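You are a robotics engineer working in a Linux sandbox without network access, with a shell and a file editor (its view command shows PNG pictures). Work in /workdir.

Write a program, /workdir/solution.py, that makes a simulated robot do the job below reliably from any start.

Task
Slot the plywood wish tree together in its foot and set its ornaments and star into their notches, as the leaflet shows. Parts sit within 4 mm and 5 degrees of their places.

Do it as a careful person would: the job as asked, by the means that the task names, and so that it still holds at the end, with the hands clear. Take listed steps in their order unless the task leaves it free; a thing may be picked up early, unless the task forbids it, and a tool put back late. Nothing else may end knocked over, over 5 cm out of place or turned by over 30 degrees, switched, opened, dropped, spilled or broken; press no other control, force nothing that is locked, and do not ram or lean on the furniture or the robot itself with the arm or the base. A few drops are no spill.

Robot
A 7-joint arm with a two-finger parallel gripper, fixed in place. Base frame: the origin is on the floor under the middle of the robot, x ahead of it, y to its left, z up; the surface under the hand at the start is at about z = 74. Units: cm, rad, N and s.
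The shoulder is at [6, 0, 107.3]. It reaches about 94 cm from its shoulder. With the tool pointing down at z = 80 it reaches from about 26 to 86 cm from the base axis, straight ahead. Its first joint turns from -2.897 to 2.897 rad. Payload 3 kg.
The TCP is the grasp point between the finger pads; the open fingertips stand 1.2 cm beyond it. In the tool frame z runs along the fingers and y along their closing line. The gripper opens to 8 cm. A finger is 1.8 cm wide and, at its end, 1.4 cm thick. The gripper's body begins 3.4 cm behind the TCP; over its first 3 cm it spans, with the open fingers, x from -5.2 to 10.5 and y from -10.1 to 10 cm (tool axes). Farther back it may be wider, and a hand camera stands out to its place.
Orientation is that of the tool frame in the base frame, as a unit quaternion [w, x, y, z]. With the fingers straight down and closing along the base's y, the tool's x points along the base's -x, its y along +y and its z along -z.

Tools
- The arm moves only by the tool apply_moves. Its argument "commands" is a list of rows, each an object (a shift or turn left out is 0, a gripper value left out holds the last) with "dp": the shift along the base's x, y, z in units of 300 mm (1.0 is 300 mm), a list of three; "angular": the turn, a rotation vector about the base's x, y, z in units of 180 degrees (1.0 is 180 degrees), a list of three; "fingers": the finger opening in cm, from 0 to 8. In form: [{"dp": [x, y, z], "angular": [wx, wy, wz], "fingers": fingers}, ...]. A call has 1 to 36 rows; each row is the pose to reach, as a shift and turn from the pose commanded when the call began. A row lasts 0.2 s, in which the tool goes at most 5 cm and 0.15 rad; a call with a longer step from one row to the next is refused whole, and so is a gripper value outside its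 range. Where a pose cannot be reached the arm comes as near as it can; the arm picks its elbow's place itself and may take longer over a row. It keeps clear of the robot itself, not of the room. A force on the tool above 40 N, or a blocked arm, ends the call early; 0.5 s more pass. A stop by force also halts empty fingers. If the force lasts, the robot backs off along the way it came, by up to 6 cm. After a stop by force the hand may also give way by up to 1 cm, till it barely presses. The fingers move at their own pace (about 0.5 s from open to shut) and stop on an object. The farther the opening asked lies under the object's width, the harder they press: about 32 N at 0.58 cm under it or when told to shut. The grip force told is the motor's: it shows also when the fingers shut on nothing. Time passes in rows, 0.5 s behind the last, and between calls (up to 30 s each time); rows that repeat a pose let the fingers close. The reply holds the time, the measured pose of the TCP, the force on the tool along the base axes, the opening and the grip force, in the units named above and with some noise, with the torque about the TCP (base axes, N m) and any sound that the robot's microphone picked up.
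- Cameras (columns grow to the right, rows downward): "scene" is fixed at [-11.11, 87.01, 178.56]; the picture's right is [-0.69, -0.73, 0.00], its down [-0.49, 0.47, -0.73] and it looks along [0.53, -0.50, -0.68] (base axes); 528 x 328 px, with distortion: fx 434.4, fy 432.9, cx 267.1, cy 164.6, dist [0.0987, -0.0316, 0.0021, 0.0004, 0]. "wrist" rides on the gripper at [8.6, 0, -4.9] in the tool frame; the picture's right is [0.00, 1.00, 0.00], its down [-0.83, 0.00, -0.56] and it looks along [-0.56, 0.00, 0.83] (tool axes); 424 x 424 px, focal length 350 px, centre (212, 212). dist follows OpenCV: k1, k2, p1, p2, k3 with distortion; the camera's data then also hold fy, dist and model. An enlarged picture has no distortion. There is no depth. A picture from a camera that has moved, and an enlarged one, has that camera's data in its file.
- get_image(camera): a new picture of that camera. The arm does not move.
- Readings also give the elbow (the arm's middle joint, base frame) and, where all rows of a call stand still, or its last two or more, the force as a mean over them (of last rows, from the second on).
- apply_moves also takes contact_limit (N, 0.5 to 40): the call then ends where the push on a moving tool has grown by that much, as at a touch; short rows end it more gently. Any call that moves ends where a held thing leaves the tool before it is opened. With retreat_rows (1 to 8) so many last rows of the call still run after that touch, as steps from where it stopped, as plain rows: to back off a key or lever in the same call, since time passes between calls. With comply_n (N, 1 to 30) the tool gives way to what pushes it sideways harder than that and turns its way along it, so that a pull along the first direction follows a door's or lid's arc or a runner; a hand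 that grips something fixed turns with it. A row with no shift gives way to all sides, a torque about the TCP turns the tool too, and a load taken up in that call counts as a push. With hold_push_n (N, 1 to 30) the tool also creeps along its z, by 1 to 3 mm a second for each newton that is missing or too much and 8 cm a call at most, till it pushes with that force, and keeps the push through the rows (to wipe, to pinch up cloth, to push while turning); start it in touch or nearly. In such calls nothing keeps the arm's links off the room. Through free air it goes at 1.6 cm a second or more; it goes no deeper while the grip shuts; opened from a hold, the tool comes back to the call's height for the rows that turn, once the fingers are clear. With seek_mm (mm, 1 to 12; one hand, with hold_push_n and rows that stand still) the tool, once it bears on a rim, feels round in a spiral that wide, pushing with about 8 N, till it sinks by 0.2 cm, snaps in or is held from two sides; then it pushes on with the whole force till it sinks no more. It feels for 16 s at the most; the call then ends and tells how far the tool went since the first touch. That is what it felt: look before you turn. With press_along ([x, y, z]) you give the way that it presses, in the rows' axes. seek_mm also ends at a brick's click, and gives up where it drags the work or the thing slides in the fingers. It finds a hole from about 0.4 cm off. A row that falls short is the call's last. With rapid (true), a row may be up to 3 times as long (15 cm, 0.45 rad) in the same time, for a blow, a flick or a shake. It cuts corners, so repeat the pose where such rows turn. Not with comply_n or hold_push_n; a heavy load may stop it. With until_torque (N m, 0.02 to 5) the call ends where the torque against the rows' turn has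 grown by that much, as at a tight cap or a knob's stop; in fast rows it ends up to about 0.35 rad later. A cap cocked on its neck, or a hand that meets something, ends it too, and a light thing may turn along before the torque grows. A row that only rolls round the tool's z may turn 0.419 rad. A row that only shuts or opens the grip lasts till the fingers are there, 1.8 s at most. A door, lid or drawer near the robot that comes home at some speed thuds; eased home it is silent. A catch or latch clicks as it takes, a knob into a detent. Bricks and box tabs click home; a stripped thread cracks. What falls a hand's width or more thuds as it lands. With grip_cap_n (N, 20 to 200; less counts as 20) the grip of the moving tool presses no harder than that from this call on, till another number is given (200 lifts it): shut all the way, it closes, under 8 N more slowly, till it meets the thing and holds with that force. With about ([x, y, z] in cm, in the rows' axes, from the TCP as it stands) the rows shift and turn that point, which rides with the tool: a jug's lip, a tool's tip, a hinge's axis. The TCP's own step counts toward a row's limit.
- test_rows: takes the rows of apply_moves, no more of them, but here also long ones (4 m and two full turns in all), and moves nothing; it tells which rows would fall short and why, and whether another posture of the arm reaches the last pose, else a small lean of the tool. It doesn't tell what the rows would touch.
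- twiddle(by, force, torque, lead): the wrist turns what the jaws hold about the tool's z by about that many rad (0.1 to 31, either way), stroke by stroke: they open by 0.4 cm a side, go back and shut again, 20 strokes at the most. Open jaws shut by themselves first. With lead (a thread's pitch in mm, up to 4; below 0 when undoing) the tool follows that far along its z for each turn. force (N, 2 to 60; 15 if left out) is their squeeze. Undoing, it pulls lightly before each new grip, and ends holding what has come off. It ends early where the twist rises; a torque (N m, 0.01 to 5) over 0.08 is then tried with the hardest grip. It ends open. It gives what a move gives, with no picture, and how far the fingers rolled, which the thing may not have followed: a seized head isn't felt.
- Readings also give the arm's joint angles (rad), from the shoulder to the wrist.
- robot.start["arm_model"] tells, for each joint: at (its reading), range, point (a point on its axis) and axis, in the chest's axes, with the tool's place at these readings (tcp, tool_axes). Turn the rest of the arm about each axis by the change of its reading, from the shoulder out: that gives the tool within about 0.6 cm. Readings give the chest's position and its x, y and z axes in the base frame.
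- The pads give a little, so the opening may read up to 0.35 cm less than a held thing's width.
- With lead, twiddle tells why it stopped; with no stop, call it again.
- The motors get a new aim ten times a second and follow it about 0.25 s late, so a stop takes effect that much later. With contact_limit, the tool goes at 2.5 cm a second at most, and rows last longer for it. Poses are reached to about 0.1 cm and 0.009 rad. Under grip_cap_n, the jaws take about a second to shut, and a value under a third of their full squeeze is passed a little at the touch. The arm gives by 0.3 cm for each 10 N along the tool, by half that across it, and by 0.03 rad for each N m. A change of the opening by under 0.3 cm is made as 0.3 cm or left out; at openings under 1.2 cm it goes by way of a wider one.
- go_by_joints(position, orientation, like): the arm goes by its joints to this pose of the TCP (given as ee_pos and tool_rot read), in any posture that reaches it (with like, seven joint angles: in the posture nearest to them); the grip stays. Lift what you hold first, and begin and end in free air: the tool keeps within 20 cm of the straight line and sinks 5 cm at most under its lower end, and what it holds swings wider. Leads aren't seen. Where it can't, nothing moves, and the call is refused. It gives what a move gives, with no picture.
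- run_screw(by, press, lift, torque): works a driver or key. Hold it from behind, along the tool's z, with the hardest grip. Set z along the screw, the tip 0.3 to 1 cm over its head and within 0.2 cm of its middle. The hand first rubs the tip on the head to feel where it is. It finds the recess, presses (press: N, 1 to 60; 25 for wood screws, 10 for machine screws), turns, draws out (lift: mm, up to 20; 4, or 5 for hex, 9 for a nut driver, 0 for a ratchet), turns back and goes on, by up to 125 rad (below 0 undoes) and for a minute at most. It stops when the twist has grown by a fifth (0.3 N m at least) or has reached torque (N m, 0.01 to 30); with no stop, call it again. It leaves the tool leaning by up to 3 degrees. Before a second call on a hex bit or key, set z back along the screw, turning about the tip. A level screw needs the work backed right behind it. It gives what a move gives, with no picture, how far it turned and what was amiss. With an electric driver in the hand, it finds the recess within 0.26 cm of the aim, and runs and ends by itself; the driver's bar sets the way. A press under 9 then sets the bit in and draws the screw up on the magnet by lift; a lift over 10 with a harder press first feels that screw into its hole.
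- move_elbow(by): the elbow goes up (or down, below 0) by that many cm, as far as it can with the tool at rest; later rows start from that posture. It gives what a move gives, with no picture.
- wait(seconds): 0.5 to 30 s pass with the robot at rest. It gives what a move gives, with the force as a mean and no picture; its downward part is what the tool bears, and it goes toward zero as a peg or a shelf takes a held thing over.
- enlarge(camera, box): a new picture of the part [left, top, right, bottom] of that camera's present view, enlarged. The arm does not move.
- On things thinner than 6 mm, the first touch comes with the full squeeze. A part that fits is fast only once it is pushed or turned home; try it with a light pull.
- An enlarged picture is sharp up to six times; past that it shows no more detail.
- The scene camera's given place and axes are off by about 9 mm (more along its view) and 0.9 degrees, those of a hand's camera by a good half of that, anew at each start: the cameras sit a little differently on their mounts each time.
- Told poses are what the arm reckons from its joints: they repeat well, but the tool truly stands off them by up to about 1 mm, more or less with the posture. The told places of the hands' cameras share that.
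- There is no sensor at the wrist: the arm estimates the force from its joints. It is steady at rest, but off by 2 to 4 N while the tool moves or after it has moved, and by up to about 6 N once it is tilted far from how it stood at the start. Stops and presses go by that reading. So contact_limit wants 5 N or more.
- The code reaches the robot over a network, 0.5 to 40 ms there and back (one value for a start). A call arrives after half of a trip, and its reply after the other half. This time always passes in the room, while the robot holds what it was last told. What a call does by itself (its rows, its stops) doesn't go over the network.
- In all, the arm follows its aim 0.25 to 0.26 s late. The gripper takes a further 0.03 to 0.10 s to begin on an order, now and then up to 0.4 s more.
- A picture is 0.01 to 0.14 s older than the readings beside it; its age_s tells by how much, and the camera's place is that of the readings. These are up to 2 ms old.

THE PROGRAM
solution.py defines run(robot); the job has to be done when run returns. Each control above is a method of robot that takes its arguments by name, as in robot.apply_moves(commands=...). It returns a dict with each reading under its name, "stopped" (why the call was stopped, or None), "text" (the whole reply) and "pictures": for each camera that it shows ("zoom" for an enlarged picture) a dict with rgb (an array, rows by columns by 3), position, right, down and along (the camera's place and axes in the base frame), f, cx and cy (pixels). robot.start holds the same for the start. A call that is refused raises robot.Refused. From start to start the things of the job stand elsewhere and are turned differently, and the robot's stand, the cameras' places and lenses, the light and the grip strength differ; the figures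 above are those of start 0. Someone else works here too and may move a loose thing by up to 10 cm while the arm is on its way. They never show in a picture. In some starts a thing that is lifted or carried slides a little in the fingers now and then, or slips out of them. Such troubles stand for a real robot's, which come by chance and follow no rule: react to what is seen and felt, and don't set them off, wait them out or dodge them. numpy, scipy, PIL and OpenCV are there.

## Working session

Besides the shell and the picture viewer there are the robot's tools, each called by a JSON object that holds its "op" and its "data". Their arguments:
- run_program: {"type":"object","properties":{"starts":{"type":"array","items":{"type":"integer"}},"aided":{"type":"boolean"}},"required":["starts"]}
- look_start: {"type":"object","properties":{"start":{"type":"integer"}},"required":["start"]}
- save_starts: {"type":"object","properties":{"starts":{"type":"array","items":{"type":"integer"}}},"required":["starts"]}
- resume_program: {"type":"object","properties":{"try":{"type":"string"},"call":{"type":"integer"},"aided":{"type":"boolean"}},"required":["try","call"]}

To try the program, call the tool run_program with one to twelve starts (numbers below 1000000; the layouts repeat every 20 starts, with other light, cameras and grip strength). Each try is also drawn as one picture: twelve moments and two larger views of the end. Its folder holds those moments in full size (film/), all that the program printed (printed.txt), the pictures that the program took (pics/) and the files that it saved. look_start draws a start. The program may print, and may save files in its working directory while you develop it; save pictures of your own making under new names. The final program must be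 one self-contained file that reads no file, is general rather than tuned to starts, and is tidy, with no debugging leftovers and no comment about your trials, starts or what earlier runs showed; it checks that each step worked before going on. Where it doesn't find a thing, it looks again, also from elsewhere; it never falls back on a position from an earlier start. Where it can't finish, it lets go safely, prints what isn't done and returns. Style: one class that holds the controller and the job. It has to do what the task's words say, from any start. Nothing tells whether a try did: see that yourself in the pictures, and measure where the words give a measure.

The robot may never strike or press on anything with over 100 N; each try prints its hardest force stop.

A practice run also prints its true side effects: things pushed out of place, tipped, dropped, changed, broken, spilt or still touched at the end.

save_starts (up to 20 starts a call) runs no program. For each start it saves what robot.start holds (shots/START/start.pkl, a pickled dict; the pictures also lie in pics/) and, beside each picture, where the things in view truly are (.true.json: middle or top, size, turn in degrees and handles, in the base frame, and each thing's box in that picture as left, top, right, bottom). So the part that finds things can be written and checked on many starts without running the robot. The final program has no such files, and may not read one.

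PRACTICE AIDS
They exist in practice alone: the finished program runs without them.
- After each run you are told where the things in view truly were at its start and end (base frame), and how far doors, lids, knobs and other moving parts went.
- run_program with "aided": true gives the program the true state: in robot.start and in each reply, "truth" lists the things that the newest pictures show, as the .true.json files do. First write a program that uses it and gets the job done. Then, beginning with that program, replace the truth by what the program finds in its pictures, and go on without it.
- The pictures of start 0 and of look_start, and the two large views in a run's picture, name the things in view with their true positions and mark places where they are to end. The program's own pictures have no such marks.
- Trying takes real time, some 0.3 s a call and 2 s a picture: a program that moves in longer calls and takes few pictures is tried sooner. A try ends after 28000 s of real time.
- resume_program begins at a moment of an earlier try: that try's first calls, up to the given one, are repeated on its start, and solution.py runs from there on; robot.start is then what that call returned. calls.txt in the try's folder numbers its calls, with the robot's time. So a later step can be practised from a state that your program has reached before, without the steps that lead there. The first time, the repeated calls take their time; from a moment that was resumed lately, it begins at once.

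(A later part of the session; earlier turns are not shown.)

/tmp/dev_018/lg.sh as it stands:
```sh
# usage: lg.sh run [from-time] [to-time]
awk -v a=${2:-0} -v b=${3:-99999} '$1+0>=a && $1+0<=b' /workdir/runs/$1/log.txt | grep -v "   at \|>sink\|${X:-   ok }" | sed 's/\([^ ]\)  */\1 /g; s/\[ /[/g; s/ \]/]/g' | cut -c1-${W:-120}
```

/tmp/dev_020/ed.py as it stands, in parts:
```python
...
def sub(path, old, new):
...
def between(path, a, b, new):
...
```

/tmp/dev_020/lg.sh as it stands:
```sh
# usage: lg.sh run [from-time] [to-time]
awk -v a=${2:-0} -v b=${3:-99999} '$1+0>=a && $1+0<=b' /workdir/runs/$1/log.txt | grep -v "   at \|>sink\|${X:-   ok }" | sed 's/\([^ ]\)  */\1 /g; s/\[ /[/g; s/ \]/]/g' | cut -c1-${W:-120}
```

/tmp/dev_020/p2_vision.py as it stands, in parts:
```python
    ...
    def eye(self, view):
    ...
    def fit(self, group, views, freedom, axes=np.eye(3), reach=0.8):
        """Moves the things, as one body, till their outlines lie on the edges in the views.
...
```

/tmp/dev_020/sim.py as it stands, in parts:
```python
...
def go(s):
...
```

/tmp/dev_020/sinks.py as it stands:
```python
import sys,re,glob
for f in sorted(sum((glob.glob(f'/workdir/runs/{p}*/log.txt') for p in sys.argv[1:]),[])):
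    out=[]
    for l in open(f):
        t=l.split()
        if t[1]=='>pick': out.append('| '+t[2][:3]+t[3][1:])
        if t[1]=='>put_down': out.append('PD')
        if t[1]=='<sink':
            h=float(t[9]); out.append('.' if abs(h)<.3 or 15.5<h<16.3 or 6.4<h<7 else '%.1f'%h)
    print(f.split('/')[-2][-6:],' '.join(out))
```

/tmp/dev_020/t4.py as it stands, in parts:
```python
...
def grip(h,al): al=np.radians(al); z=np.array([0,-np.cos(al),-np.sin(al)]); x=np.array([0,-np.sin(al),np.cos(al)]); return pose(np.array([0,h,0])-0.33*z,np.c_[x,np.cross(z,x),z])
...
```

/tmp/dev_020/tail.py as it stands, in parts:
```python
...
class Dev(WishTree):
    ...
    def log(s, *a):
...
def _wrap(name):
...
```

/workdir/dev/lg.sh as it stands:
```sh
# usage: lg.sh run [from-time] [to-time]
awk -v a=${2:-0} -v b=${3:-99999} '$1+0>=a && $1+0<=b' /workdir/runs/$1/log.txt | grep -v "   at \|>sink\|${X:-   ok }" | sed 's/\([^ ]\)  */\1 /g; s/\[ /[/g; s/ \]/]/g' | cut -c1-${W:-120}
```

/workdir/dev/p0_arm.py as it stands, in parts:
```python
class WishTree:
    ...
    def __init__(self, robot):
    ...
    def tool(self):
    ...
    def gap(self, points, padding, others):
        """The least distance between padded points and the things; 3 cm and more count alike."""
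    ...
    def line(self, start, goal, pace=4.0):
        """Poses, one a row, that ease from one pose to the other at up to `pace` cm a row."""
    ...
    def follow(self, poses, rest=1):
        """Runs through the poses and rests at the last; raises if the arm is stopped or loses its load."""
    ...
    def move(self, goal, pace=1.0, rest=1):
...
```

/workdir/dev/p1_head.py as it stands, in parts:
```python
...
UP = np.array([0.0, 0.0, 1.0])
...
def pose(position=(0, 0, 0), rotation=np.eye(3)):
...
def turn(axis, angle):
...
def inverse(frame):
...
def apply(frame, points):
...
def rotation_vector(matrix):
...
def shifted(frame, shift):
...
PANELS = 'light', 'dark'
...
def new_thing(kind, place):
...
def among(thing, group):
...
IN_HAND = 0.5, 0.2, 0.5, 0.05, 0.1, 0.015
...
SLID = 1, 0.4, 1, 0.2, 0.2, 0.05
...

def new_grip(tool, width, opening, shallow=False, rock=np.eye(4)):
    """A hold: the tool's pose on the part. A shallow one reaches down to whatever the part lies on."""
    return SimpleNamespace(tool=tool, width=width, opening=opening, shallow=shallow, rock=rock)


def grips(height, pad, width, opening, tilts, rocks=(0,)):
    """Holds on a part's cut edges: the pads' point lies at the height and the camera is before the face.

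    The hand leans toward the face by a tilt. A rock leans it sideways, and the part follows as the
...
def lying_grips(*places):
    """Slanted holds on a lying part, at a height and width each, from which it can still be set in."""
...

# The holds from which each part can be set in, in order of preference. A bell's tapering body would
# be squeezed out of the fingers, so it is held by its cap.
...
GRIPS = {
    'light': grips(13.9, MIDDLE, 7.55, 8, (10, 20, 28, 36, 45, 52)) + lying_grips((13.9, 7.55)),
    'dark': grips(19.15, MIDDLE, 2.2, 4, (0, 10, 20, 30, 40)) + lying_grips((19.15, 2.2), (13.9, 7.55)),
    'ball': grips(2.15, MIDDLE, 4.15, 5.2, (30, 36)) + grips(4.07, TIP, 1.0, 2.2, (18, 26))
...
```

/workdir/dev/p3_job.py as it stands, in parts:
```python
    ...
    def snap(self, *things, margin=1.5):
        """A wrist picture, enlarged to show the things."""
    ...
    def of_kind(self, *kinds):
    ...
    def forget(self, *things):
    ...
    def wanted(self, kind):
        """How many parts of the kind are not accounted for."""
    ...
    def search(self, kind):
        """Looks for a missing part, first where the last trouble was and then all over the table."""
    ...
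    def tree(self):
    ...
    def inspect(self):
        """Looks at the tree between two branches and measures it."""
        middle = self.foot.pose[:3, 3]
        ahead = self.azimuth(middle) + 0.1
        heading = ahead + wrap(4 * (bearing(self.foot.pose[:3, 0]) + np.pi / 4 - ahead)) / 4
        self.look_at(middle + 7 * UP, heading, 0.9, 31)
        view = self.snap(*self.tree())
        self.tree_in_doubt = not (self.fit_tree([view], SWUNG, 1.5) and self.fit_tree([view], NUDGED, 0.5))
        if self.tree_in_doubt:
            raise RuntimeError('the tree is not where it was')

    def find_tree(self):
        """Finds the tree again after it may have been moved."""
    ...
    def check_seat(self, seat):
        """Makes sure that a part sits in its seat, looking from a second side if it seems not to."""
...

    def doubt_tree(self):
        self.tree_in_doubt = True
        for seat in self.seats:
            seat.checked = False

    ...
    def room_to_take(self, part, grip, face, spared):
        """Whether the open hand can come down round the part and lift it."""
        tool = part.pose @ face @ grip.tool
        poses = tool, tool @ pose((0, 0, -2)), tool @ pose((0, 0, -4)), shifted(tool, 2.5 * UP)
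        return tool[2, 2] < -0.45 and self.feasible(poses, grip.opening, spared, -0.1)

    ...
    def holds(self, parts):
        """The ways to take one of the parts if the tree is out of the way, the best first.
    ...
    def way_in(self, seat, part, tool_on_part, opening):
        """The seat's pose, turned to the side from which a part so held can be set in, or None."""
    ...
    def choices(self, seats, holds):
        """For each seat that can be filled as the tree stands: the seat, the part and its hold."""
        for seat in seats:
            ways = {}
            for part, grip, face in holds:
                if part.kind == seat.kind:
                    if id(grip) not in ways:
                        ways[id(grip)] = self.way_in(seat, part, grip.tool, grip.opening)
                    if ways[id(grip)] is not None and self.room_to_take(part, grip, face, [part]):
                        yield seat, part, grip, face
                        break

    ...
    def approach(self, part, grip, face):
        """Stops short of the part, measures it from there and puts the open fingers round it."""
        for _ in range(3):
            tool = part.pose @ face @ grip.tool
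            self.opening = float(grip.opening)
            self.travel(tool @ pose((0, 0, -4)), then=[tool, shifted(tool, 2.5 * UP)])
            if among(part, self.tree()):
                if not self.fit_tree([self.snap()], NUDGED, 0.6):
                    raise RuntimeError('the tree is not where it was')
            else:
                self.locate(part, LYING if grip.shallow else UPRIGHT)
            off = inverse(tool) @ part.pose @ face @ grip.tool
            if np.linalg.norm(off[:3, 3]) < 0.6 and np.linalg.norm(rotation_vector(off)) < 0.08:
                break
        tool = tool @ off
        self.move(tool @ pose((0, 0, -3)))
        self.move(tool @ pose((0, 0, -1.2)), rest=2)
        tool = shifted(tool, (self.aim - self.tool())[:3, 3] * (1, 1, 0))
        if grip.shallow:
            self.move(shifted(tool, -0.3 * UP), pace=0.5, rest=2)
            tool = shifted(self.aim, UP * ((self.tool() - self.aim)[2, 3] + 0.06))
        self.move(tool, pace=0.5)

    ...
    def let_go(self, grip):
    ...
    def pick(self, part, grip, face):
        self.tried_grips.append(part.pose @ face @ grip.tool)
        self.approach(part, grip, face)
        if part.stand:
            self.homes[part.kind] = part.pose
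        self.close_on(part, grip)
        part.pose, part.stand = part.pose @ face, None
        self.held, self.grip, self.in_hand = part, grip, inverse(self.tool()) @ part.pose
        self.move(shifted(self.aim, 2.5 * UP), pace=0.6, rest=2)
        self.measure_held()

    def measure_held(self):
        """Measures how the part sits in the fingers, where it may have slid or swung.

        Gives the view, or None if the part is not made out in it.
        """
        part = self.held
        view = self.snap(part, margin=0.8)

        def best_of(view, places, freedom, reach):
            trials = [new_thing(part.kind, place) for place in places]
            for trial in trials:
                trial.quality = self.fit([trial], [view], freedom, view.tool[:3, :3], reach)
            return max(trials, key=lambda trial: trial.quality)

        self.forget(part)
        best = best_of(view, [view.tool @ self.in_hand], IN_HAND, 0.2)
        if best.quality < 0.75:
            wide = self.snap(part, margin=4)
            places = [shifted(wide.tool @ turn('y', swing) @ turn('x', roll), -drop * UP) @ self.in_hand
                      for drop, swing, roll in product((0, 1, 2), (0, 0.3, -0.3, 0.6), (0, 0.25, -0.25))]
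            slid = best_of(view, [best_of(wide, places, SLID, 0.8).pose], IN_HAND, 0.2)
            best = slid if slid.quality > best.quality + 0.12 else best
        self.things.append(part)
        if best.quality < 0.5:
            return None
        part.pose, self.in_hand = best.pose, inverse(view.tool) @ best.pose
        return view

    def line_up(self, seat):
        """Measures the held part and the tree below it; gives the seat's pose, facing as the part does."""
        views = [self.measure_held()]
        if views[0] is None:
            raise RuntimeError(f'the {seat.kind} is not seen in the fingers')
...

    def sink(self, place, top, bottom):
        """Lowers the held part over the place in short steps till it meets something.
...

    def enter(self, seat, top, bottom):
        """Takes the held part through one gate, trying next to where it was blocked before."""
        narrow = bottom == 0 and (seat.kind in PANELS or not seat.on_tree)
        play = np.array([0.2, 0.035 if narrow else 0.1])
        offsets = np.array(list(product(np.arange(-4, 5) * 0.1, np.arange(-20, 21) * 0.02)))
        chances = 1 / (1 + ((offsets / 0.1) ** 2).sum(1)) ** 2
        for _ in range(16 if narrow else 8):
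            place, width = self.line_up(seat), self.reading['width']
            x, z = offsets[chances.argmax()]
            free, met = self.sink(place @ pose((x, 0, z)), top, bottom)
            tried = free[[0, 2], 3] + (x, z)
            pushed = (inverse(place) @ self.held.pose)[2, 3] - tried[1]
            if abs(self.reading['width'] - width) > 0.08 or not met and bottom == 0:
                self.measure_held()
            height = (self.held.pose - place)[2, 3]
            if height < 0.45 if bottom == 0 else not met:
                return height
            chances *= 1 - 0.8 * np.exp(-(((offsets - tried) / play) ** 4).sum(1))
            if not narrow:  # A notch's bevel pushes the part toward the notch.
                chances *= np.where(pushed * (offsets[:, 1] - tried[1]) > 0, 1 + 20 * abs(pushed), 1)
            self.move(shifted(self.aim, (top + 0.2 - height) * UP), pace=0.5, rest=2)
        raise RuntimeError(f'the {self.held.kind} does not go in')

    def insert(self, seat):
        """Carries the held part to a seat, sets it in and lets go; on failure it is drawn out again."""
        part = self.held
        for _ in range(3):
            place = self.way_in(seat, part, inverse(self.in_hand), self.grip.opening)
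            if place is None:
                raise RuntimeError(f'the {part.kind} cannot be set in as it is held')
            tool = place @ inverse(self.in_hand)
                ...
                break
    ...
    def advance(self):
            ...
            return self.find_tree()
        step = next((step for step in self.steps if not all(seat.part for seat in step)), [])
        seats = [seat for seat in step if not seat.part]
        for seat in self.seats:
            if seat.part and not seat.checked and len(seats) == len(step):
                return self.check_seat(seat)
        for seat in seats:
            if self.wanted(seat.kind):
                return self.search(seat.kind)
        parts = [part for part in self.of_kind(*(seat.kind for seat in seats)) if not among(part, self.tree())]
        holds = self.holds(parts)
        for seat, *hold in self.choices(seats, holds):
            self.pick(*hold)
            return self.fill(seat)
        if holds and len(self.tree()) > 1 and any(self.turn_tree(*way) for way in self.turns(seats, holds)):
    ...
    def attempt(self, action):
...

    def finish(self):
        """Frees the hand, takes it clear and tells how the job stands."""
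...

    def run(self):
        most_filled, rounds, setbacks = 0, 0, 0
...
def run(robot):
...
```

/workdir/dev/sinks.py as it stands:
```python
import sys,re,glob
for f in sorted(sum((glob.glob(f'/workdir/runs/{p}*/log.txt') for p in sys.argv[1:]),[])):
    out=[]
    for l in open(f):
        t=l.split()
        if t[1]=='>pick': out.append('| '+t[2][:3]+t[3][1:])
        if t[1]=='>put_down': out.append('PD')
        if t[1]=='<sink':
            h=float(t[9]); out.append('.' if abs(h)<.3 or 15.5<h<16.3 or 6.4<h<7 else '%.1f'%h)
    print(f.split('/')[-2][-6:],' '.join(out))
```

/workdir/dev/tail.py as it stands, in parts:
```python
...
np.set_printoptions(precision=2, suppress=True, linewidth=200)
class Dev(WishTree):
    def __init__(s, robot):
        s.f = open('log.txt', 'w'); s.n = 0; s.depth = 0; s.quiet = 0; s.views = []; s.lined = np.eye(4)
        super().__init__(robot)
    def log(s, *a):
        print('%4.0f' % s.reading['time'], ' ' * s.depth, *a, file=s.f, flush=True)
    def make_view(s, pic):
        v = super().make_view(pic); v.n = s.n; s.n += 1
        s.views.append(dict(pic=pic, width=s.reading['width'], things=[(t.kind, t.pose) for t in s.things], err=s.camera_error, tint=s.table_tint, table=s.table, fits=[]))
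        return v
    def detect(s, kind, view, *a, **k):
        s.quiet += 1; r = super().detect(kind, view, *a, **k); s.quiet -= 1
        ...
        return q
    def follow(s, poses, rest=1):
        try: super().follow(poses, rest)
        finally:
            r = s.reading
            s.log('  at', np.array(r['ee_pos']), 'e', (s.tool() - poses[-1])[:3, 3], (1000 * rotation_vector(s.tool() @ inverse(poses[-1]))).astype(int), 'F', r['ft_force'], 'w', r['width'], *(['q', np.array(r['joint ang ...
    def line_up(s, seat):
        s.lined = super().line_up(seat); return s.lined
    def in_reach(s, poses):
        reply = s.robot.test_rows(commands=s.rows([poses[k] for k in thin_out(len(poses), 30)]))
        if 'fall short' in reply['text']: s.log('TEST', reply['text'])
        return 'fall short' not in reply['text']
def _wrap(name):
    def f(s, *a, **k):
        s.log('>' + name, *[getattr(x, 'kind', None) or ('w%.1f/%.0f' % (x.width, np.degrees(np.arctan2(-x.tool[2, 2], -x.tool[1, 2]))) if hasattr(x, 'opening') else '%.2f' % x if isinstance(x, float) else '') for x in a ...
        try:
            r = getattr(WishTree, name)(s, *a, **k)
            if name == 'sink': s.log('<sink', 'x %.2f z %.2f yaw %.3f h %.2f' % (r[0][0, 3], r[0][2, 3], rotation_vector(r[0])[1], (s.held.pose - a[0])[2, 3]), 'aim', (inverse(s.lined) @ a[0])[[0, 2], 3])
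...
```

```bash
cd /workdir; cat > /tmp/e.py <<'E'
from ed import *
sub(H,'''def new_grip(tool, width, opening, shallow=False, rock=np.eye(4)):
    """A hold: the tool's pose on the part. A shallow one reaches down to whatever the part lies on."""
    return SimpleNamespace(tool=tool, width=width, opening=opening, shallow=shallow, rock=rock)
''','''def new_grip(tool, width, opening, shallow=False, rock=np.eye(4)):
    """A hold: the tool's pose on the part as it is taken, and as it is carried after the lift.

    A shallow hold reaches down to whatever the part lies on.
    """
    return SimpleNamespace(tool=tool, carried=tool, lift=2.5, width=width, opening=opening,
                           shallow=shallow, rock=rock)
''')
sub(H,'''# The holds from which each''','''def hanging_grip():
    """A hold from above on a lying panel's top branches, about which it swings down as it is lifted."""
    taken, carried = grips(13.9, (0, 0.9), 7.55, 8, (90, 36))
    taken.shallow, taken.carried, taken.lift = True, carried.tool, 16
    return taken


# The holds from which each''')
sub(H,"(10, 20, 28, 36, 45, 52)) + lying_grips((13.9, 7.55)),","(10, 20, 28, 36, 45, 52)) + [hanging_grip()],")
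sub(H,"(0, 10, 20, 30, 40)) + lying_grips((19.15, 2.2), (13.9, 7.55)),","(0, 10, 20, 30, 40)) + [hanging_grip()],")
sub(J,"tool @ pose((0, 0, -4)), shifted(tool, 2.5 * UP)\n        return","tool @ pose((0, 0, -4)), shifted(tool, grip.lift * UP)\n        return")
sub(J,"self.way_in(seat, part, grip.tool, grip.opening)","self.way_in(seat, part, grip.carried, grip.opening)")
sub(J,"then=[tool, shifted(tool, 2.5 * UP)])\n            if among","then=[tool, shifted(tool, grip.lift * UP)])\n            if among")
sub(J,'''        self.held, self.grip, self.in_hand = part, grip, inverse(self.tool()) @ part.pose
        self.move(shifted(self.aim, 2.5 * UP), pace=0.6, rest=2)
''','''        self.held, self.grip = part, grip
        self.in_hand = inverse(self.tool()) @ part.pose @ grip.tool @ inverse(grip.carried)
        self.move(shifted(self.aim, grip.lift * UP), pace=0.6, rest=2)
''')
between(J,'    def measure_held(self','    def line_up','''    def measure_held(self):
        """Measures how the part sits in the fingers, where it may have slid or swung; gives the view.

        A weak match is trusted only for a small change. The view is None if nothing matches at all.
        """
        part = self.held
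        view = self.snap(part, margin=0.8)

        def best_of(view, places, freedom, reach):
            trials = [new_thing(part.kind, place) for place in places]
            for trial in trials:
                trial.quality = self.fit([trial], [view], freedom, view.tool[:3, :3], reach)
            return max(trials, key=lambda trial: trial.quality)

        self.forget(part)
        best = best_of(view, [view.tool @ self.in_hand], IN_HAND, 0.2)
        if best.quality < 0.75:
            wide = self.snap(part, margin=4)
            places = [shifted(wide.tool @ turn('y', swing) @ turn('x', roll), -drop * UP) @ self.in_hand
                      for drop, swing, roll in product((0, 1, 2), (0, 0.3, -0.3, 0.6, -0.6), (0, 0.25, -0.25))]
            slid = best_of(view, [best_of(wide, places, SLID, 0.8).pose], IN_HAND, 0.2)
            best = slid if slid.quality > best.quality + 0.12 else best
        self.things.append(part)
        change = inverse(view.tool @ self.in_hand) @ best.pose
        slight = np.linalg.norm(change[:3, 3]) < 0.3 and np.linalg.norm(rotation_vector(change)) < 0.06
        if best.quality > (0.5 if slight else 0.65):
            part.pose, self.in_hand = best.pose, inverse(view.tool) @ best.pose
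        return view if best.quality > 0.3 else None

''')
between(J,'    def enter(self','    def insert(self','''    def enter(self, seat, top, bottom):
        """Takes the held part through one gate, trying ever farther from where it was blocked before.

        A part that goes into a block has to meet the floor of the slot.
        """
        narrow = bottom == 0 and (seat.kind in PANELS or not seat.on_tree)
        play = np.array([0.2, 0.035 if narrow else 0.1])
        offsets = np.array(list(product(np.arange(-4, 5) * 0.1, np.arange(-25, 26) * 0.02)))
        chances = np.ones(len(offsets))
        for count in range(36 if narrow else 10):
            place, width = self.line_up(seat), self.reading['width']
            spread = 0.1 + count * np.array([0.003, 0.012])
            x, z = offsets[np.argmax(chances / (1 + ((offsets / spread) ** 2).sum(1)) ** 2)]
            free, met = self.sink(place @ pose((x, 0, z)), top, bottom - 0.55 * narrow)
            tried = free[[0, 2], 3] + (x, z)
            pushed = (inverse(place) @ self.held.pose)[2, 3] - tried[1]
            if abs(self.reading['width'] - width) > 0.08 or not met and bottom == 0:
                self.measure_held()
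            height = (self.held.pose - place)[2, 3]
            if narrow and not met:
                raise RuntimeError(f'nothing bears the {seat.kind} where its slot should be')
            if height < 0.45 if bottom == 0 else not met:
                return height
            chances *= 1 - 0.8 * np.exp(-(((offsets - tried) / play) ** 4).sum(1))
            if not narrow:  # A notch's bevel pushes the part toward the notch.
                chances *= np.where(pushed * (offsets[:, 1] - tried[1]) > 0, 1 + 20 * abs(pushed), 1)
            self.move(shifted(self.aim, (top + 0.2 - height) * UP), pace=0.5, rest=2)
        raise RuntimeError(f'the {seat.kind} does not go in')

''')
between(J,'''        if self.tree_in_doubt:
            return self.find_tree()
        step =''','        holds = self.holds(parts)','''        step = next((step for step in self.steps if not all(seat.part for seat in step)), [])
        seats = [seat for seat in step if not seat.part]
        for seat in seats:
            if self.wanted(seat.kind):
                return self.search(seat.kind)
        parts = [part for part in self.of_kind(*(seat.kind for seat in seats)) if not among(part, self.tree())]
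        if not any(self.covers_foot(part) for part in parts):
            if self.tree_in_doubt:
                return self.find_tree()
            for seat in self.seats:
                if seat.part and not seat.checked and len(seats) == len(step):
                    return self.check_seat(seat)
''')
sub(J,'''    def doubt_tree(self):''','''    def covers_foot(self, part):
        cloud = apply(part.pose, part.shape.cloud)
        return part.kind in PANELS and self.gap(cloud, np.zeros(len(cloud)), [self.foot]) < 0.5

    def doubt_tree(self):''')
between(J,'    def finish(self','    def run(self','''    def set_down_here(self):
        """Lowers the held part till it meets what is under it, and lets go."""
        lowest = apply(self.held.pose, self.held.shape.cloud)[:, 2].min()
        way = self.line(self.aim, shifted(self.aim, (self.table - 0.5 - lowest) * UP))
        self.reading = self.robot.apply_moves(commands=self.rows(way), contact_limit=6)
        self.aim = self.tool()
        self.let_go(self.grip)

    def finish(self):
        """Frees the hand, takes it clear and tells how the job stands."""
        for action in self.put_down, self.put_down, self.set_down_here:
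            if self.held:
                self.attempt(action)
        self.attempt(self.rise)
        left = [f'{seat.kind} ({"not checked" if seat.part else "not set"})' for seat in self.seats if not seat.checked]
        print('not done: ' + ', '.join(left) if left else 'the tree is finished')

''')
sub(T,'''    def follow(s, poses, rest=1):
        try: super().follow(poses, rest)
''','''    def follow(s, poses, rest=1):
        if s.held and s.held.kind in s.drops and len(poses) > 12 and s.carry == 0:
            s.drops.remove(s.held.kind); k = int(s.rng.integers(1, len(poses) - 3)); poses = list(poses)
            if k > 12: super().follow(poses[:k - 12], 0); poses = poses[k - 12:]; k = 12
            rows = s.rows(poses[:k + 3])
            for r in rows[k:]: r['fingers'] = min(8, s.reading['width'] + 1.2)
            s.reading = s.robot.apply_moves(commands=rows); s.aim = s.tool(); s.log('FORCED DROP', s.held.kind, np.array(s.reading['ee_pos']))
            poses = [s.aim] * 3
        try: super().follow(poses, rest)
''')
sub(T,'''        super().__init__(robot)
''','''        super().__init__(robot)
        s.rng = np.random.default_rng(int(robot.start['pictures']['wrist']['rgb'].sum()) + SEED); s.carry = 0
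        s.drops = [str(k) for k in s.rng.permutation(DROPS)[:NDROPS]]
    def pick(s, *a):
        s.carry = 1
        try: super().pick(*a)
        finally: s.carry = 0
''')
sub(T,"class Dev(WishTree):","DROPS, NDROPS, SEED = [], 0, 0\nclass Dev(WishTree):")
sub(T,"r = getattr(WishTree, name)(s, *a, **k)","r = orig(s, *a, **k)")
sub(T,"def _wrap(name):\n","def _wrap(name):\n    orig = getattr(Dev, name)\n")
E
PYTHONPATH=dev python3 /tmp/e.py; cat > dev/build.sh <<'E'
cd /workdir; cat dev/p1_head.py dev/p0_arm.py dev/p2_vision.py dev/p3_job.py > dev/core.py
if [ "$1" = final ]; then cp dev/core.py solution.py; else cat dev/core.py dev/tail.py > solution.py; [ -n "$1" ] && echo "DROPS, NDROPS, SEED = $1" >> solution.py; fi
python3 -c "import solution" && wc -l solution.py
E
sh dev/build.sh; cat dev/sim.py | head -70
```

```text
1653 solution.py
import sys,glob,time,pickle; sys.path.insert(0,'/workdir/dev')
from core import *
np.set_printoptions(precision=1,suppress=True,linewidth=200)
def layouts():
    try: return pickle.load(open('/workdir/dev/layouts.pkl','rb'))
    except Exception: return {}
def harvest():
    L=layouts()
    for f in sorted(glob.glob('/workdir/runs/0[12][0-9]_start*/views.pkl')):
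        n=int(f.split('start')[1].split('/')[0])%20
        if n in L or f<'/workdir/runs/019': continue
        D=pickle.load(open(f,'rb'))
        for i,e in enumerate(D['views']):
            if len(e['things'])==15 : L[n]=dict(start=D['start'],things=e['things'],table=e['table'],tint=e['tint'],over=[x for x in D['views'][:i] if x['pic']['position'][2]>115][-3:]); break
    pickle.dump(L,open('/workdir/dev/layouts.pkl','wb')); print(sorted(L))
class Sim(WishTree):
    def __init__(s,L):
        s.aim=None
        super().__init__(SimpleNamespace(start=L['start'],Refused=KeyError,go_by_joints=lambda **k:s.reading))
        s.reading=dict(s.reading); s.table=L['table']; s.table_tint=L['tint']; s.things=[new_thing(*t) for t in L['things']]; s.foot=s.of_kind('foot')[0]
        s.overview=[s.make_view(e['pic']) for e in L['over']]
        for t in s.things:
            if t.kind in OUTLINES: t.stand=min(s.of_kind('holder',*RACK_SLOTS),key=lambda r:np.linalg.norm((r.pose-t.pose)[:2,3]))
        s.out=[]; s.lost=[]; s.aim=shifted(s.aim,10*UP)
    def tool(s): return WishTree.tool(s) if s.aim is None else s.aim
    def follow(s,poses,rest=1):
        s.aim=poses[-1]
        if s.held: s.held.pose=s.aim@s.in_hand
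        else: s.reading['width']=s.opening
    def in_reach(s,poses): return all(s.posture(poses[k]) is not None for k in thin_out(len(poses),7)[1:])
    def snap(s,*a,**k): return s.prospect(s.aim)
    def fit(s,*a,**k): return 1.0
    def in_sight(s,*a): return True
    def measure_held(s): return 1
    def close_on(s,part,grip): s.reading['width']=grip.width; s.opening=0
    def pick(s,part,grip,face):
        s.out.append('%s%.1f/%.0f'%(part.kind[:3],grip.width,np.degrees(np.arctan2(-grip.tool[2,2],-grip.tool[1,2])))); super().pick(part,grip,face)
    def turn_tree(s,a,shift):
        r=super().turn_tree(a,shift)
        if r: s.out.append('T%.0f/%.1f'%(np.degrees(a),np.linalg.norm(shift)))
        return r
    def put_down(s): s.out.append('PD'); super().put_down()
    def mislay(s,part): super().mislay(part); s.lost.append(part)
    def search(s,kind):
        for p in s.lost:
            m=middle_of(p); y=p.pose[:3,1]; p.pose=pose((m[0],m[1],s.table+.3))@turn('z',bearing(y)-np.pi/2)@pose(-p.shape.centre); s.things.append(p)
        s.lost=[]
    def attempt(s,action):
        try: action(); return True
        except RuntimeError as e:
            s.out.append('!'+str(e)[:28])
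            if len(s.out)>1 and s.out[-2]==s.out[-1]: raise StopIteration
            return False
    def finish(s): s.out.append('DONE' if all(x.part for x in s.seats) else 'FAIL')
def go(s):
    t=time.time()
    try: s.run()
    except StopIteration: s.out.append('FAIL')
    return ' '.join(s.out)+' %.0fs'%(time.time()-t)
def one(n): return '%d %s'%(n,go(Sim(layouts()[n])))
if __name__=='__main__':
    harvest()
    from multiprocessing import Pool
    for r in Pool(2).imap(one,[int(a) for a in sys.argv[1:]] or sorted(layouts())): print(r,flush=True)
```

{"op": "run_program", "data": {"starts": [104,117,118,113]}}

```text
start 104: the program ran to its end; ended at 532 s after 443 calls; force stops 0; side effects: none; picture: runs/021_start104/film.png
truly, at the start (base frame, cm): tree foot middle [42.1, 67.0, 75.3], turned 37.0 degrees; light green tree panel middle [29.0, 85.0, 83.1], turned -56.0 degrees; dark green tree panel middle [57.7, 44.8, 84.9], turned -50.0 degrees; ball ornament middle [12.9, 67.3, 76.9], turned -41.0 degrees; bell ornament middle [17.9, 63.0, 76.9], turned -41.0 degrees; parcel ornament middle [22.9, 58.7, 76.9], turned -41.0 degrees; parcel ornament middle [35.7, 42.9, 76.9], turned -64.0 degrees; star ornament middle [38.6, 37.0, 77.4], turned -64.0 degrees; ball ornament middle [41.5, 31.0, 76.9], turned -64.0 degrees; bell ornament middle [44.3, 25.1, 76.9], turned -64.0 degrees; ornament holder middle [17.9, 63.0, 74.8], turned -41.0 degrees; ornament holder middle [40.0, 34.0, 74.8], turned -64.0 degrees
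truly, at the end (base frame, cm): tree foot middle [42.5, 67.1, 75.3], turned 63.0 degrees; light green tree panel middle [42.5, 67.1, 83.3], turned 63.0 degrees; dark green tree panel middle [42.5, 67.0, 85.1], turned -26.0 degrees; ball ornament middle [38.4, 58.9, 80.5], turned -27.0 degrees; bell ornament middle [34.3, 71.1, 80.5], turned -115.0 degrees; parcel ornament middle [22.8, 58.6, 76.9], turned -40.0 degrees; parcel ornament middle [35.7, 42.9, 76.9], turned -64.0 degrees; star ornament middle [38.5, 37.0, 77.4], turned -64.0 degrees; bell ornament middle [50.8, 63.0, 80.5], turned 61.0 degrees; ornament holder middle [40.0, 34.0, 74.8], turned -64.0 degrees
setback: the bell slipped out of the fingers
setback: the ball slipped out of the fingers
setback: the bell is not where it was
setback: no part of this step can be taken to its place
setback: no part of this step can be taken to its place
setback: no part of this step can be taken to its place
setback: no part of this step can be taken to its place
setback: no part of this step can be taken to its place
setback: no part of this step can be taken to its place
not done: light (not checked), dark (not checked), ball (not checked), ball (not set), parcel (not set), parcel (not set), star (not set)
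filled li da be be ba -- -- -- --

start 117: the program ran to its end; ended at 1010 s after 713 calls; force stops 1, the hardest at 40 N; side effects: none; picture: runs/021_start117/film.png
truly, at the start (base frame, cm): tree foot middle [69.0, 28.7, 75.3], turned -86.0 degrees; light green tree panel middle [64.7, 51.1, 83.1], turned -122.0 degrees; dark green tree panel middle [68.7, -0.5, 84.9], turned -89.0 degrees; ball ornament middle [44.1, 50.2, 76.9], turned -85.0 degrees; bell ornament middle [44.6, 43.6, 76.9], turned -85.0 degrees; parcel ornament middle [45.2, 37.1, 76.9], turned -85.0 degrees; parcel ornament middle [41.9, 21.2, 76.9], turned -95.0 degrees; star ornament middle [41.3, 14.7, 77.4], turned -95.0 degrees; ball ornament middle [40.7, 8.1, 76.9], turned -95.0 degrees; bell ornament middle [40.1, 1.5, 76.9], turned -95.0 degrees; ornament holder middle [41.0, 11.4, 74.8], turned -95.0 degrees; panel holder middle [68.7, -0.5, 75.2], turned -89.0 degrees
truly, at the end (base frame, cm): tree foot middle [67.6, 28.6, 75.3], turned 157.0 degrees; light green tree panel middle [67.6, 28.6, 83.3], turned 157.0 degrees; dark green tree panel middle [67.6, 28.6, 85.1], turned -114.0 degrees; ball ornament middle [59.1, 32.1, 80.5], turned -112.0 degrees; bell ornament middle [63.8, 20.2, 80.5], turned -24.0 degrees; parcel ornament middle [62.5, 30.8, 86.2], turned -113.0 degrees; parcel ornament middle [72.8, 26.4, 86.2], turned 66.0 degrees; star ornament middle [67.6, 28.6, 94.9], turned -23.0 degrees; ball ornament middle [76.1, 25.1, 80.5], turned -113.0 degrees; bell ornament middle [71.4, 37.1, 80.5], turned 156.0 degrees; ornament holder middle [40.8, 11.1, 74.8], turned -95.0 degrees
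setback: the bell slipped out of the fingers
setback: the arm fell short of its pose
setback: stopped in row 3: the force on the tool passed its limit at 40 N (the readings are from after the stop); the commanded pose is now the measured one
the tree is finished
filled li da be be ba ba pa pa st

start 118: the program ran to its end; ended at 649 s after 500 calls; force stops 0; side effects: none; picture: runs/021_start118/film.png
truly, at the start (base frame, cm): tree foot middle [69.5, 14.8, 75.3], turned -179.0 degrees; light green tree panel middle [73.6, 40.6, 83.1], turned -66.0 degrees; dark green tree panel middle [78.2, -7.6, 84.9], turned -76.0 degrees; ball ornament middle [51.1, 44.4, 76.9], turned -116.0 degrees; bell ornament middle [48.3, 38.5, 76.9], turned -116.0 degrees; parcel ornament middle [45.5, 32.5, 76.9], turned -116.0 degrees; parcel ornament middle [48.2, 17.5, 76.9], turned -78.0 degrees; star ornament middle [49.6, 11.0, 77.4], turned -78.0 degrees; ball ornament middle [50.9, 4.6, 76.9], turned -78.0 degrees; bell ornament middle [52.2, -1.9, 76.9], turned -78.0 degrees; ornament holder middle [50.2, 7.8, 74.8], turned -78.0 degrees; ornament holder middle [48.3, 38.5, 74.8], turned -116.0 degrees
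truly, at the end (base frame, cm): tree foot middle [69.6, 15.3, 75.3], turned 20.0 degrees; light green tree panel middle [69.6, 15.3, 83.3], turned -160.0 degrees; dark green tree panel middle [69.6, 15.3, 85.1], turned 110.0 degrees; ball ornament middle [61.0, 12.1, 80.5], turned -70.0 degrees; bell ornament middle [72.7, 6.7, 80.5], turned 19.0 degrees; parcel ornament middle [74.9, 17.3, 86.2], turned 110.0 degrees; parcel ornament middle [64.4, 13.4, 86.2], turned -70.0 degrees; star ornament middle [69.6, 15.3, 94.9], turned 21.0 degrees; ball ornament middle [78.2, 18.5, 80.5], turned 110.0 degrees; bell ornament middle [66.4, 24.0, 80.5], turned -160.0 degrees; ornament holder middle [50.2, 7.8, 74.8], turned -78.0 degrees
the tree is finished
filled li da be be ba ba pa pa st

start 113: the program ran to its end; ended at 846 s after 630 calls; force stops 0; side effects: none; picture: runs/021_start113/film.png
truly, at the start (base frame, cm): tree foot middle [73.1, 20.6, 75.3], turned -150.0 degrees; light green tree panel middle [68.7, 49.9, 83.1], turned -101.0 degrees; dark green tree panel middle [67.2, -3.9, 84.9], turned -80.0 degrees; ball ornament middle [57.1, 50.9, 76.9], turned -103.0 degrees; bell ornament middle [55.6, 44.5, 76.9], turned -103.0 degrees; parcel ornament middle [54.2, 38.0, 76.9], turned -103.0 degrees; parcel ornament middle [51.4, 19.3, 76.9], turned -118.0 degrees; star ornament middle [48.3, 13.5, 77.4], turned -118.0 degrees; ball ornament middle [45.1, 7.7, 76.9], turned -118.0 degrees; bell ornament middle [42.0, 1.9, 76.9], turned -118.0 degrees; ornament holder middle [46.7, 10.6, 74.8], turned -118.0 degrees; panel holder middle [67.2, -3.9, 75.2], turned -80.0 degrees
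truly, at the end (base frame, cm): tree foot middle [73.3, 20.7, 75.3], turned 122.0 degrees; light green tree panel middle [73.3, 20.7, 83.3], turned -58.0 degrees; dark green tree panel middle [73.3, 20.7, 85.1], turned -148.0 degrees; ball ornament middle [68.5, 28.5, 80.5], turned -148.0 degrees; bell ornament middle [65.4, 15.8, 80.5], turned -58.0 degrees; parcel ornament middle [70.4, 25.4, 86.2], turned -148.0 degrees; parcel ornament middle [76.3, 15.9, 86.2], turned -149.0 degrees; bell ornament middle [81.1, 25.5, 80.5], turned -59.0 degrees; ornament holder middle [46.6, 10.6, 74.8], turned -119.0 degrees
setback: the star slipped out of the fingers
setback: the star slipped out of the fingers
not done: star (not set)
filled li da be be ba ba pa pa --
```

```bash
cd /workdir; python3 dev/sinks.py 021; W=130 sh dev/lg.sh 021_start104 | sed -n '/slipped/,$p' | grep -v "fit foot+\|enter\|TEST\|holder\|rack" | head -70; echo -----; W=130 sh dev/lg.sh 021_start113 | sed -n '/>pick star/,$p' | grep -v "fit foot+\|enter\|TEST\|holder\|rack" | head -60; cat runs/021_start113/trace.txt
```

```text
art104 | lig7.5/36 1.7 1.7 1.7 1.6 1.6 1.7 1.7 1.7 1.7 . | dar2.2/10 . . . | bel0.8/18 | bal1.0/18 | bal1.0/18 . | bel0.8/18 . | bel0.8/18 | bel0.8/18 1.0 1.0 .
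art113 | lig7.5/10 1.6 . | dar2.2/-0 . . 1.6 . | bel0.8/18 . | bel0.8/18 . | bal1.0/18 . | bal1.0/18 . | par3.4/25 . | par3.4/25 . | sta5.7/10 | sta5.2/-90 PD . | sta5.7/50
art117 | lig7.5/10 1.6 . | dar2.2/-0 . . 1.6 1.5 1.5 1.6 1.6 1.5 . | bel0.8/18 | bel0.8/18 . | bal4.2/36 . | bal1.0/18 . | bel4.2/90 PD . | bel0.8/50 PD . | bel0.8/60 . | par3.4/25 . | par3.4/18 . | sta5.7/10 .
art118 | lig7.5/10 . | dar2.2/-0 . . . | bel0.8/18 . | bal1.0/18 . | bel0.8/18 . | bal1.0/18 . | par3.4/25 . | par3.4/18 . | sta5.7/10 .
 258 !! insert the bell slipped out of the fingers
 258 >search 
 258 >search_seat bell
 262 fit bell v56 0.95 [47.66 59.73 78.88] d0.79 r16.5
 262 fit bell v56 0.95 [47.66 59.73 78.88] d0.88 r16.5
 262 fit bell v56 0.00 [45.89 61.98 79.01] d5.73 r73.5
 262 >find_tree
 271 >check_seat light
 274 >check_seat dark
 279 >pick ball w1.0/18 
 292 >insert ball
 295 !! insert the ball slipped out of the fingers
 295 >search 
 295 >search_seat ball
 299 fit ball v65 0.00 [34.88 61.62 78.2] d0.00 r0.0
 299 fit ball v65 0.00 [34.88 61.62 79.6] d0.00 r0.0
 299 fit ball v65 0.00 [34.88 61.62 81.] d0.00 r0.0
 302 detect ball v66 0.92 [47.46 60.29 74.84]
 302 >examine ball
 309 detect ball v67 0.97 [47.45 60.28 75.13]
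 309 detect ball v68 0.98 [47.36 60.36 75.03]
 309 fit ball v67 0.93 [47.48 60.42 74.86] d0.33 r0.9
 309 >find_tree
 316 >check_seat light
 320 >check_seat dark
 325 >pick ball w1.0/18 
 329 fit ball v75 1.00 [12.9 67.4 74.63] d0.59 r1.8
 338 fit ball v76 0.95 [12.8 67.38 77.] d0.19 r2.1
 338 >insert ball
 357 <sink x 0.03 z 0.02 yaw 0.000 h 0.09 aim [0. 0.]
 357 fit ball v81 0.94 [34.96 61.56 78.21] d0.11 r2.1
 361 >check_seat ball
 365 >turn_tree 0.52 
 394 <turn_tree 1.0
 394 >pick bell w0.8/18 
 399 fit bell v86 0.99 [17.87 63.08 74.59] d0.58 r2.0
 408 fit bell v87 0.95 [17.8 63.06 76.85] d0.23 r2.2
 408 >insert bell
 431 <sink x -0.06 z 0.10 yaw -0.005 h 0.18 aim [0. 0.]
 431 fit bell v92 0.90 [34.37 71.45 78.] d0.33 r1.6
 435 >check_seat bell
 439 >pick bell w0.8/18 
 452 fit bell v95 0.00 [47.66 59.73 78.88] d0.00 r0.0
 452 !! pick the bell is not where it was
 452 >search 
 452 >search_seat bell
 456 fit bell v96 0.98 [50.57 63.12 78.01] d0.45 r1.0
 456 fit bell v96 0.41 [49.09 64.81 78.28] d2.42 r38.3
 456 fit bell v96 0.00 [50.86 62.83 80.98] d0.00 r0.0
 456 >pick bell w0.8/18 
 459 fit bell v97 0.99 [50.74 62.98 78.13] d0.25 r0.8
 467 >insert bell
 482 <sink x 0.02 z 0.04 yaw -0.002 h 1.01 aim [0. 0.]
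 485 fit bell v103 0.94 [50.99 63.22 81.53] d0.09 r2.1
 497 <sink x 0.03 z 0.01 yaw 0.000 h 1.04 aim [0. -0.06]
 515 <sink x 0.02 z -0.04 yaw -0.005 h 0.09 aim [0. 0.14]
 520 >check_seat bell
 524 fit bell v109 0.99 [50.83 63.19 78.06] d0.09 r3.2
-----
 554 >pick star w5.7/10 
 571 >insert star
 574 !! insert the star slipped out of the fingers
 574 >search 
 579 detect star v117 0.81 [50.5 16.71 78.06]
 579 >examine star
 586 detect star v119 0.96 [51.37 16.65 77.31]
 586 fit star v118 0.76 [50.95 15.89 80.06] d2.23 r39.5
 586 fit star v118 0.17 [49.57 15.31 77.81] d2.10 r7.9
 586 >find_tree
 595 >check_seat light
 601 >check_seat dark
 607 >check_seat bell
 614 >check_seat bell
 617 >check_seat ball
 626 >check_seat ball
 638 >check_seat parcel
 650 >check_seat parcel
 660 fit parcel v137 1.00 [76.31 15.58 83.89] d0.33 r0.4
 660 >pick star w5.2/-90 
 680 fit star v139 0.99 [51.47 16.73 80.15] d0.16 r4.4
 680 >put_down
 699 <sink x -0.11 z 0.13 yaw -0.000 h -0.17 aim [-22.07 -20.35]
 703 >search 
 714 detect star v140 0.91 [45.94 20.03 76.19]
 714 >examine star
 721 detect star v141 0.97 [46.84 20.45 74.61]
 721 detect star v142 0.97 [46.69 20.51 74.69]
 721 fit star v141 0.83 [46.89 20.55 74.36] d2.15 r0.5
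 721 fit star v141 0.83 [46.89 20.55 74.36] d0.29 r0.8
 721 fit star v141 0.83 [46.89 20.55 74.36] d0.42 r1.3
 721 >pick star w5.7/50 
 744 >insert star
 752 !! insert the star slipped out of the fingers
 752 >search 
 760 detect star v145 0.82 [68.61 10.71 79.65]
 760 >examine star
 768 detect star v146 0.98 [71.29 10.43 76.99]
 768 detect star v147 0.96 [71.19 10.52 77.06]
 768 fit star v146 0.06 [69.65 10.69 78.46] d1.65 r10.8
 768 fit star v146 0.92 [71.37 10.49 76.71] d0.27 r0.6
 768 fit star v146 0.92 [71.37 10.49 76.71] d0.39 r0.5
 768 >find_tree
 776 >check_seat light
 782 >check_seat dark
 788 >check_seat bell
 794 >check_seat bell
 797 >check_seat ball
 806 >check_seat ball
 819 >check_seat parcel
 831 >check_seat parcel
 842 fit parcel v165 1.00 [76.32 15.56 83.89] d0.33 r0.4cat: runs/021_start113/trace.txt: No such file or directory
```

View /workdir/runs/021_start104/film.png

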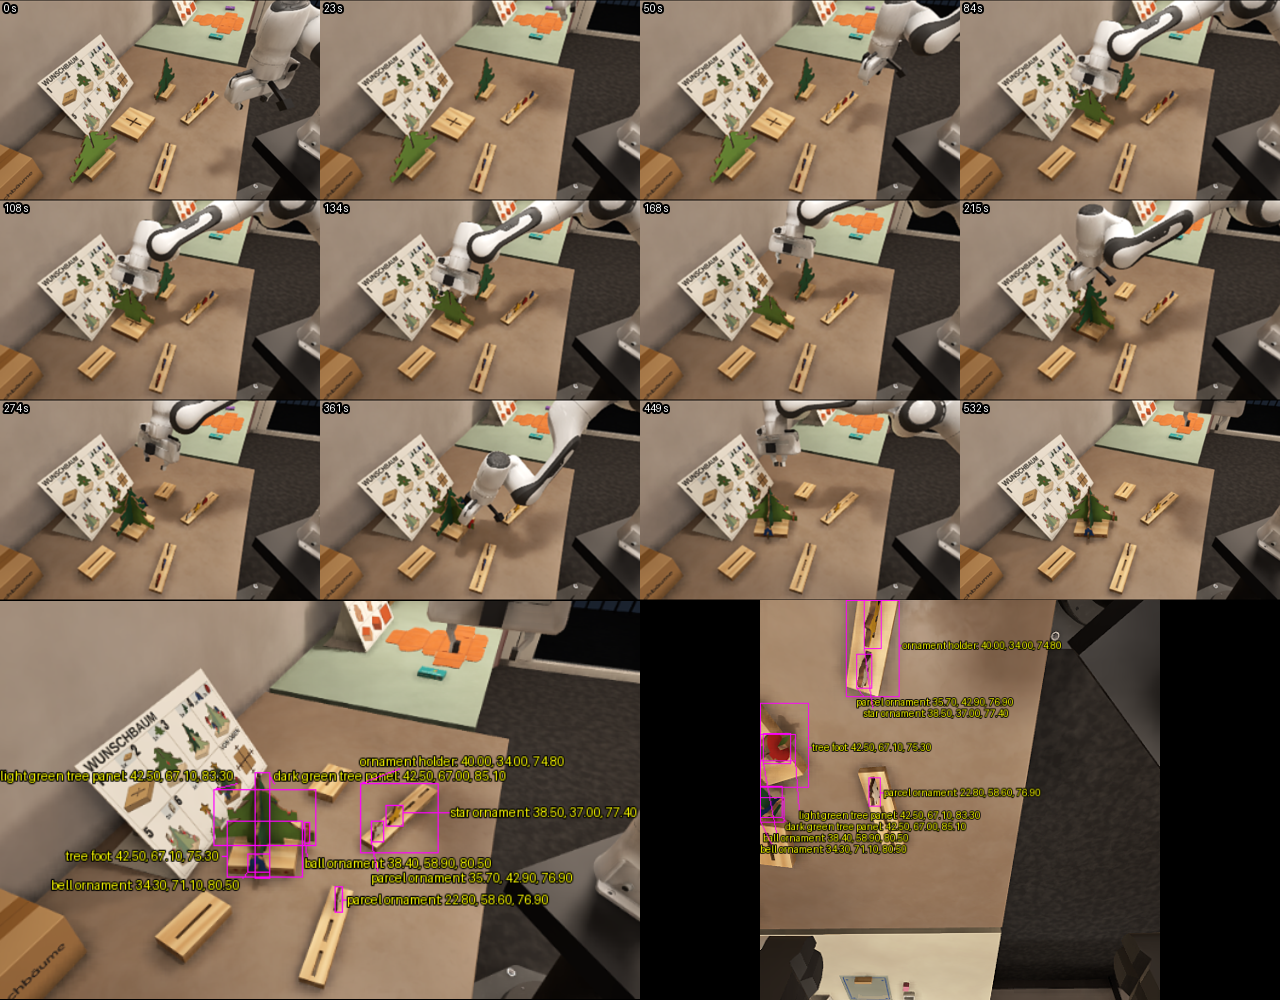

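```bash
cd /workdir; grep -B9 -A3 "!! .*\(fell short\|force on\)" runs/021_start117/log.txt | sed 's/  */ /g' | cut -c1-190; python3 dev/vw.py x 021_start113:146 021_start113:147 021_start104:67 021_start104:68
```

```text
 622 at [32.83 35.45 77.99] e [-0.08 -0.02 0.02] [0 2 4] F [0.1, -1.0, 4.5] w 1.77 
 624 at [34.01 35.64 76.63] e [-0.04 -0.01 0.03] [0 2 4] F [-1.0, -1.0, 1.4] w 1.77 
 626 at [34.71 35.71 75.6 ] e [-0.14 -0.07 0.22] [1 2 5] F [-3.0, -2.0, 10.5] w 1.77 
 626 at [34.84 35.78 75.72] e [-0.01 -0. 0.06] [0 2 4] F [-0.1, -1.8, 3.0] w 1.77 
 628 at [34.84 35.79 75.72] e [-0.01 0.01 0.06] [-1 1 -4] F [-0.8, -1.7, 2.7] w 0.67 
 630 at [34.85 35.75 78.16] e [ 0. -0.03 0. ] [-1 1 -4] F [-1.9, -0.5, 2.2] w 0.67 q [ 1.69 0.52 -0.72 2.42 -2.02 0.25 -0.2 ] 
 630 fit bell v104 0.97 [39.35 36.3 76.84] d0.12 r2.6
 630 >insert bell
 638 at [58.29 23.21 94. ] e [-9.72 5.19 7.37] [-259 -526 268] F [-1.4, -0.5, -0.3] w 0.67 q [-0.45 0.7 0.77 1.74 -2.85 -0.58 0.93] 
 638 !! insert the arm fell short of its pose
 638 >put_down
 645 at [57.73 15.41 78.32] e [-0.11 0.07 0.05] [ 4 4 -3] F [2.0, -0.3, -1.4] w 0.67 q [-0.66 0.96 0.73 1.91 -2.75 -0.22 -1.67] 
 645 >sink 2.00 -0.30
--
 649 at [57.8 15.37 76.84] e [-0.1 0.07 0.02] [3 4 4] F [0.6, -0.7, -1.1] w 0.67 
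 650 at [57.79 15.38 76.62] e [-0.11 0.08 0.05] [3 4 4] F [1.3, 0.6, -0.7] w 0.67 
 651 at [57.81 15.37 76.36] e [-0.09 0.07 0.04] [3 4 4] F [1.1, 0.4, -0.4] w 0.67 
 652 at [57.81 15.35 76.1 ] e [-0.09 0.05 0.03] [3 4 4] F [0.7, -0.7, -0.3] w 0.67 
 654 at [57.79 15.36 75.87] e [-0.11 0.06 0.05] [3 4 4] F [0.4, -0.3, 0.4] w 0.67 
 655 at [57.77 15.34 75.6 ] e [-0.13 0.04 0.03] [4 3 3] F [0.6, -0.4, 1.3] w 0.67 
 655 <sink x 0.10 z -0.16 yaw -0.005 h -0.16 aim [ 11.98 -10.29]
 656 at [57.77 15.34 75.6 ] e [-0.13 0.04 0.03] [4 3 3] F [0.7, -0.3, 0.1] w 1.77 
 662 at [57.46 14.69 76.61] e [ 0.82 1.6 -2.05] [ 316 621 -907] F [-0.4, -0.4, 0.2] w 1.77 q [-0.66 0.93 0.59 2.09 -1.9 -0.17 -1.45] stopped in row 3: the force on the tool passed its limit 
 662 !! put_down stopped in row 3: the force on the tool passed its limit at 40 N (the readings are from after the stop); the commanded pose is now the measured one
 662 >find_tree
 673 at [ 58.15 24.37 105.81] e [ 0.05 0.1 -0.06] [-1 1 6] F [-1.1, -1.6, -0.9] w 1.77 q [-0.46 0.31 0.99 1.83 -0.26 1.3 0.18] 
 675 at [ 58.15 24.37 105.81] e [ 0.05 0.1 -0.06] [-1 1 6] F [-1.0, -1.6, -0.8] w 7.97 
```

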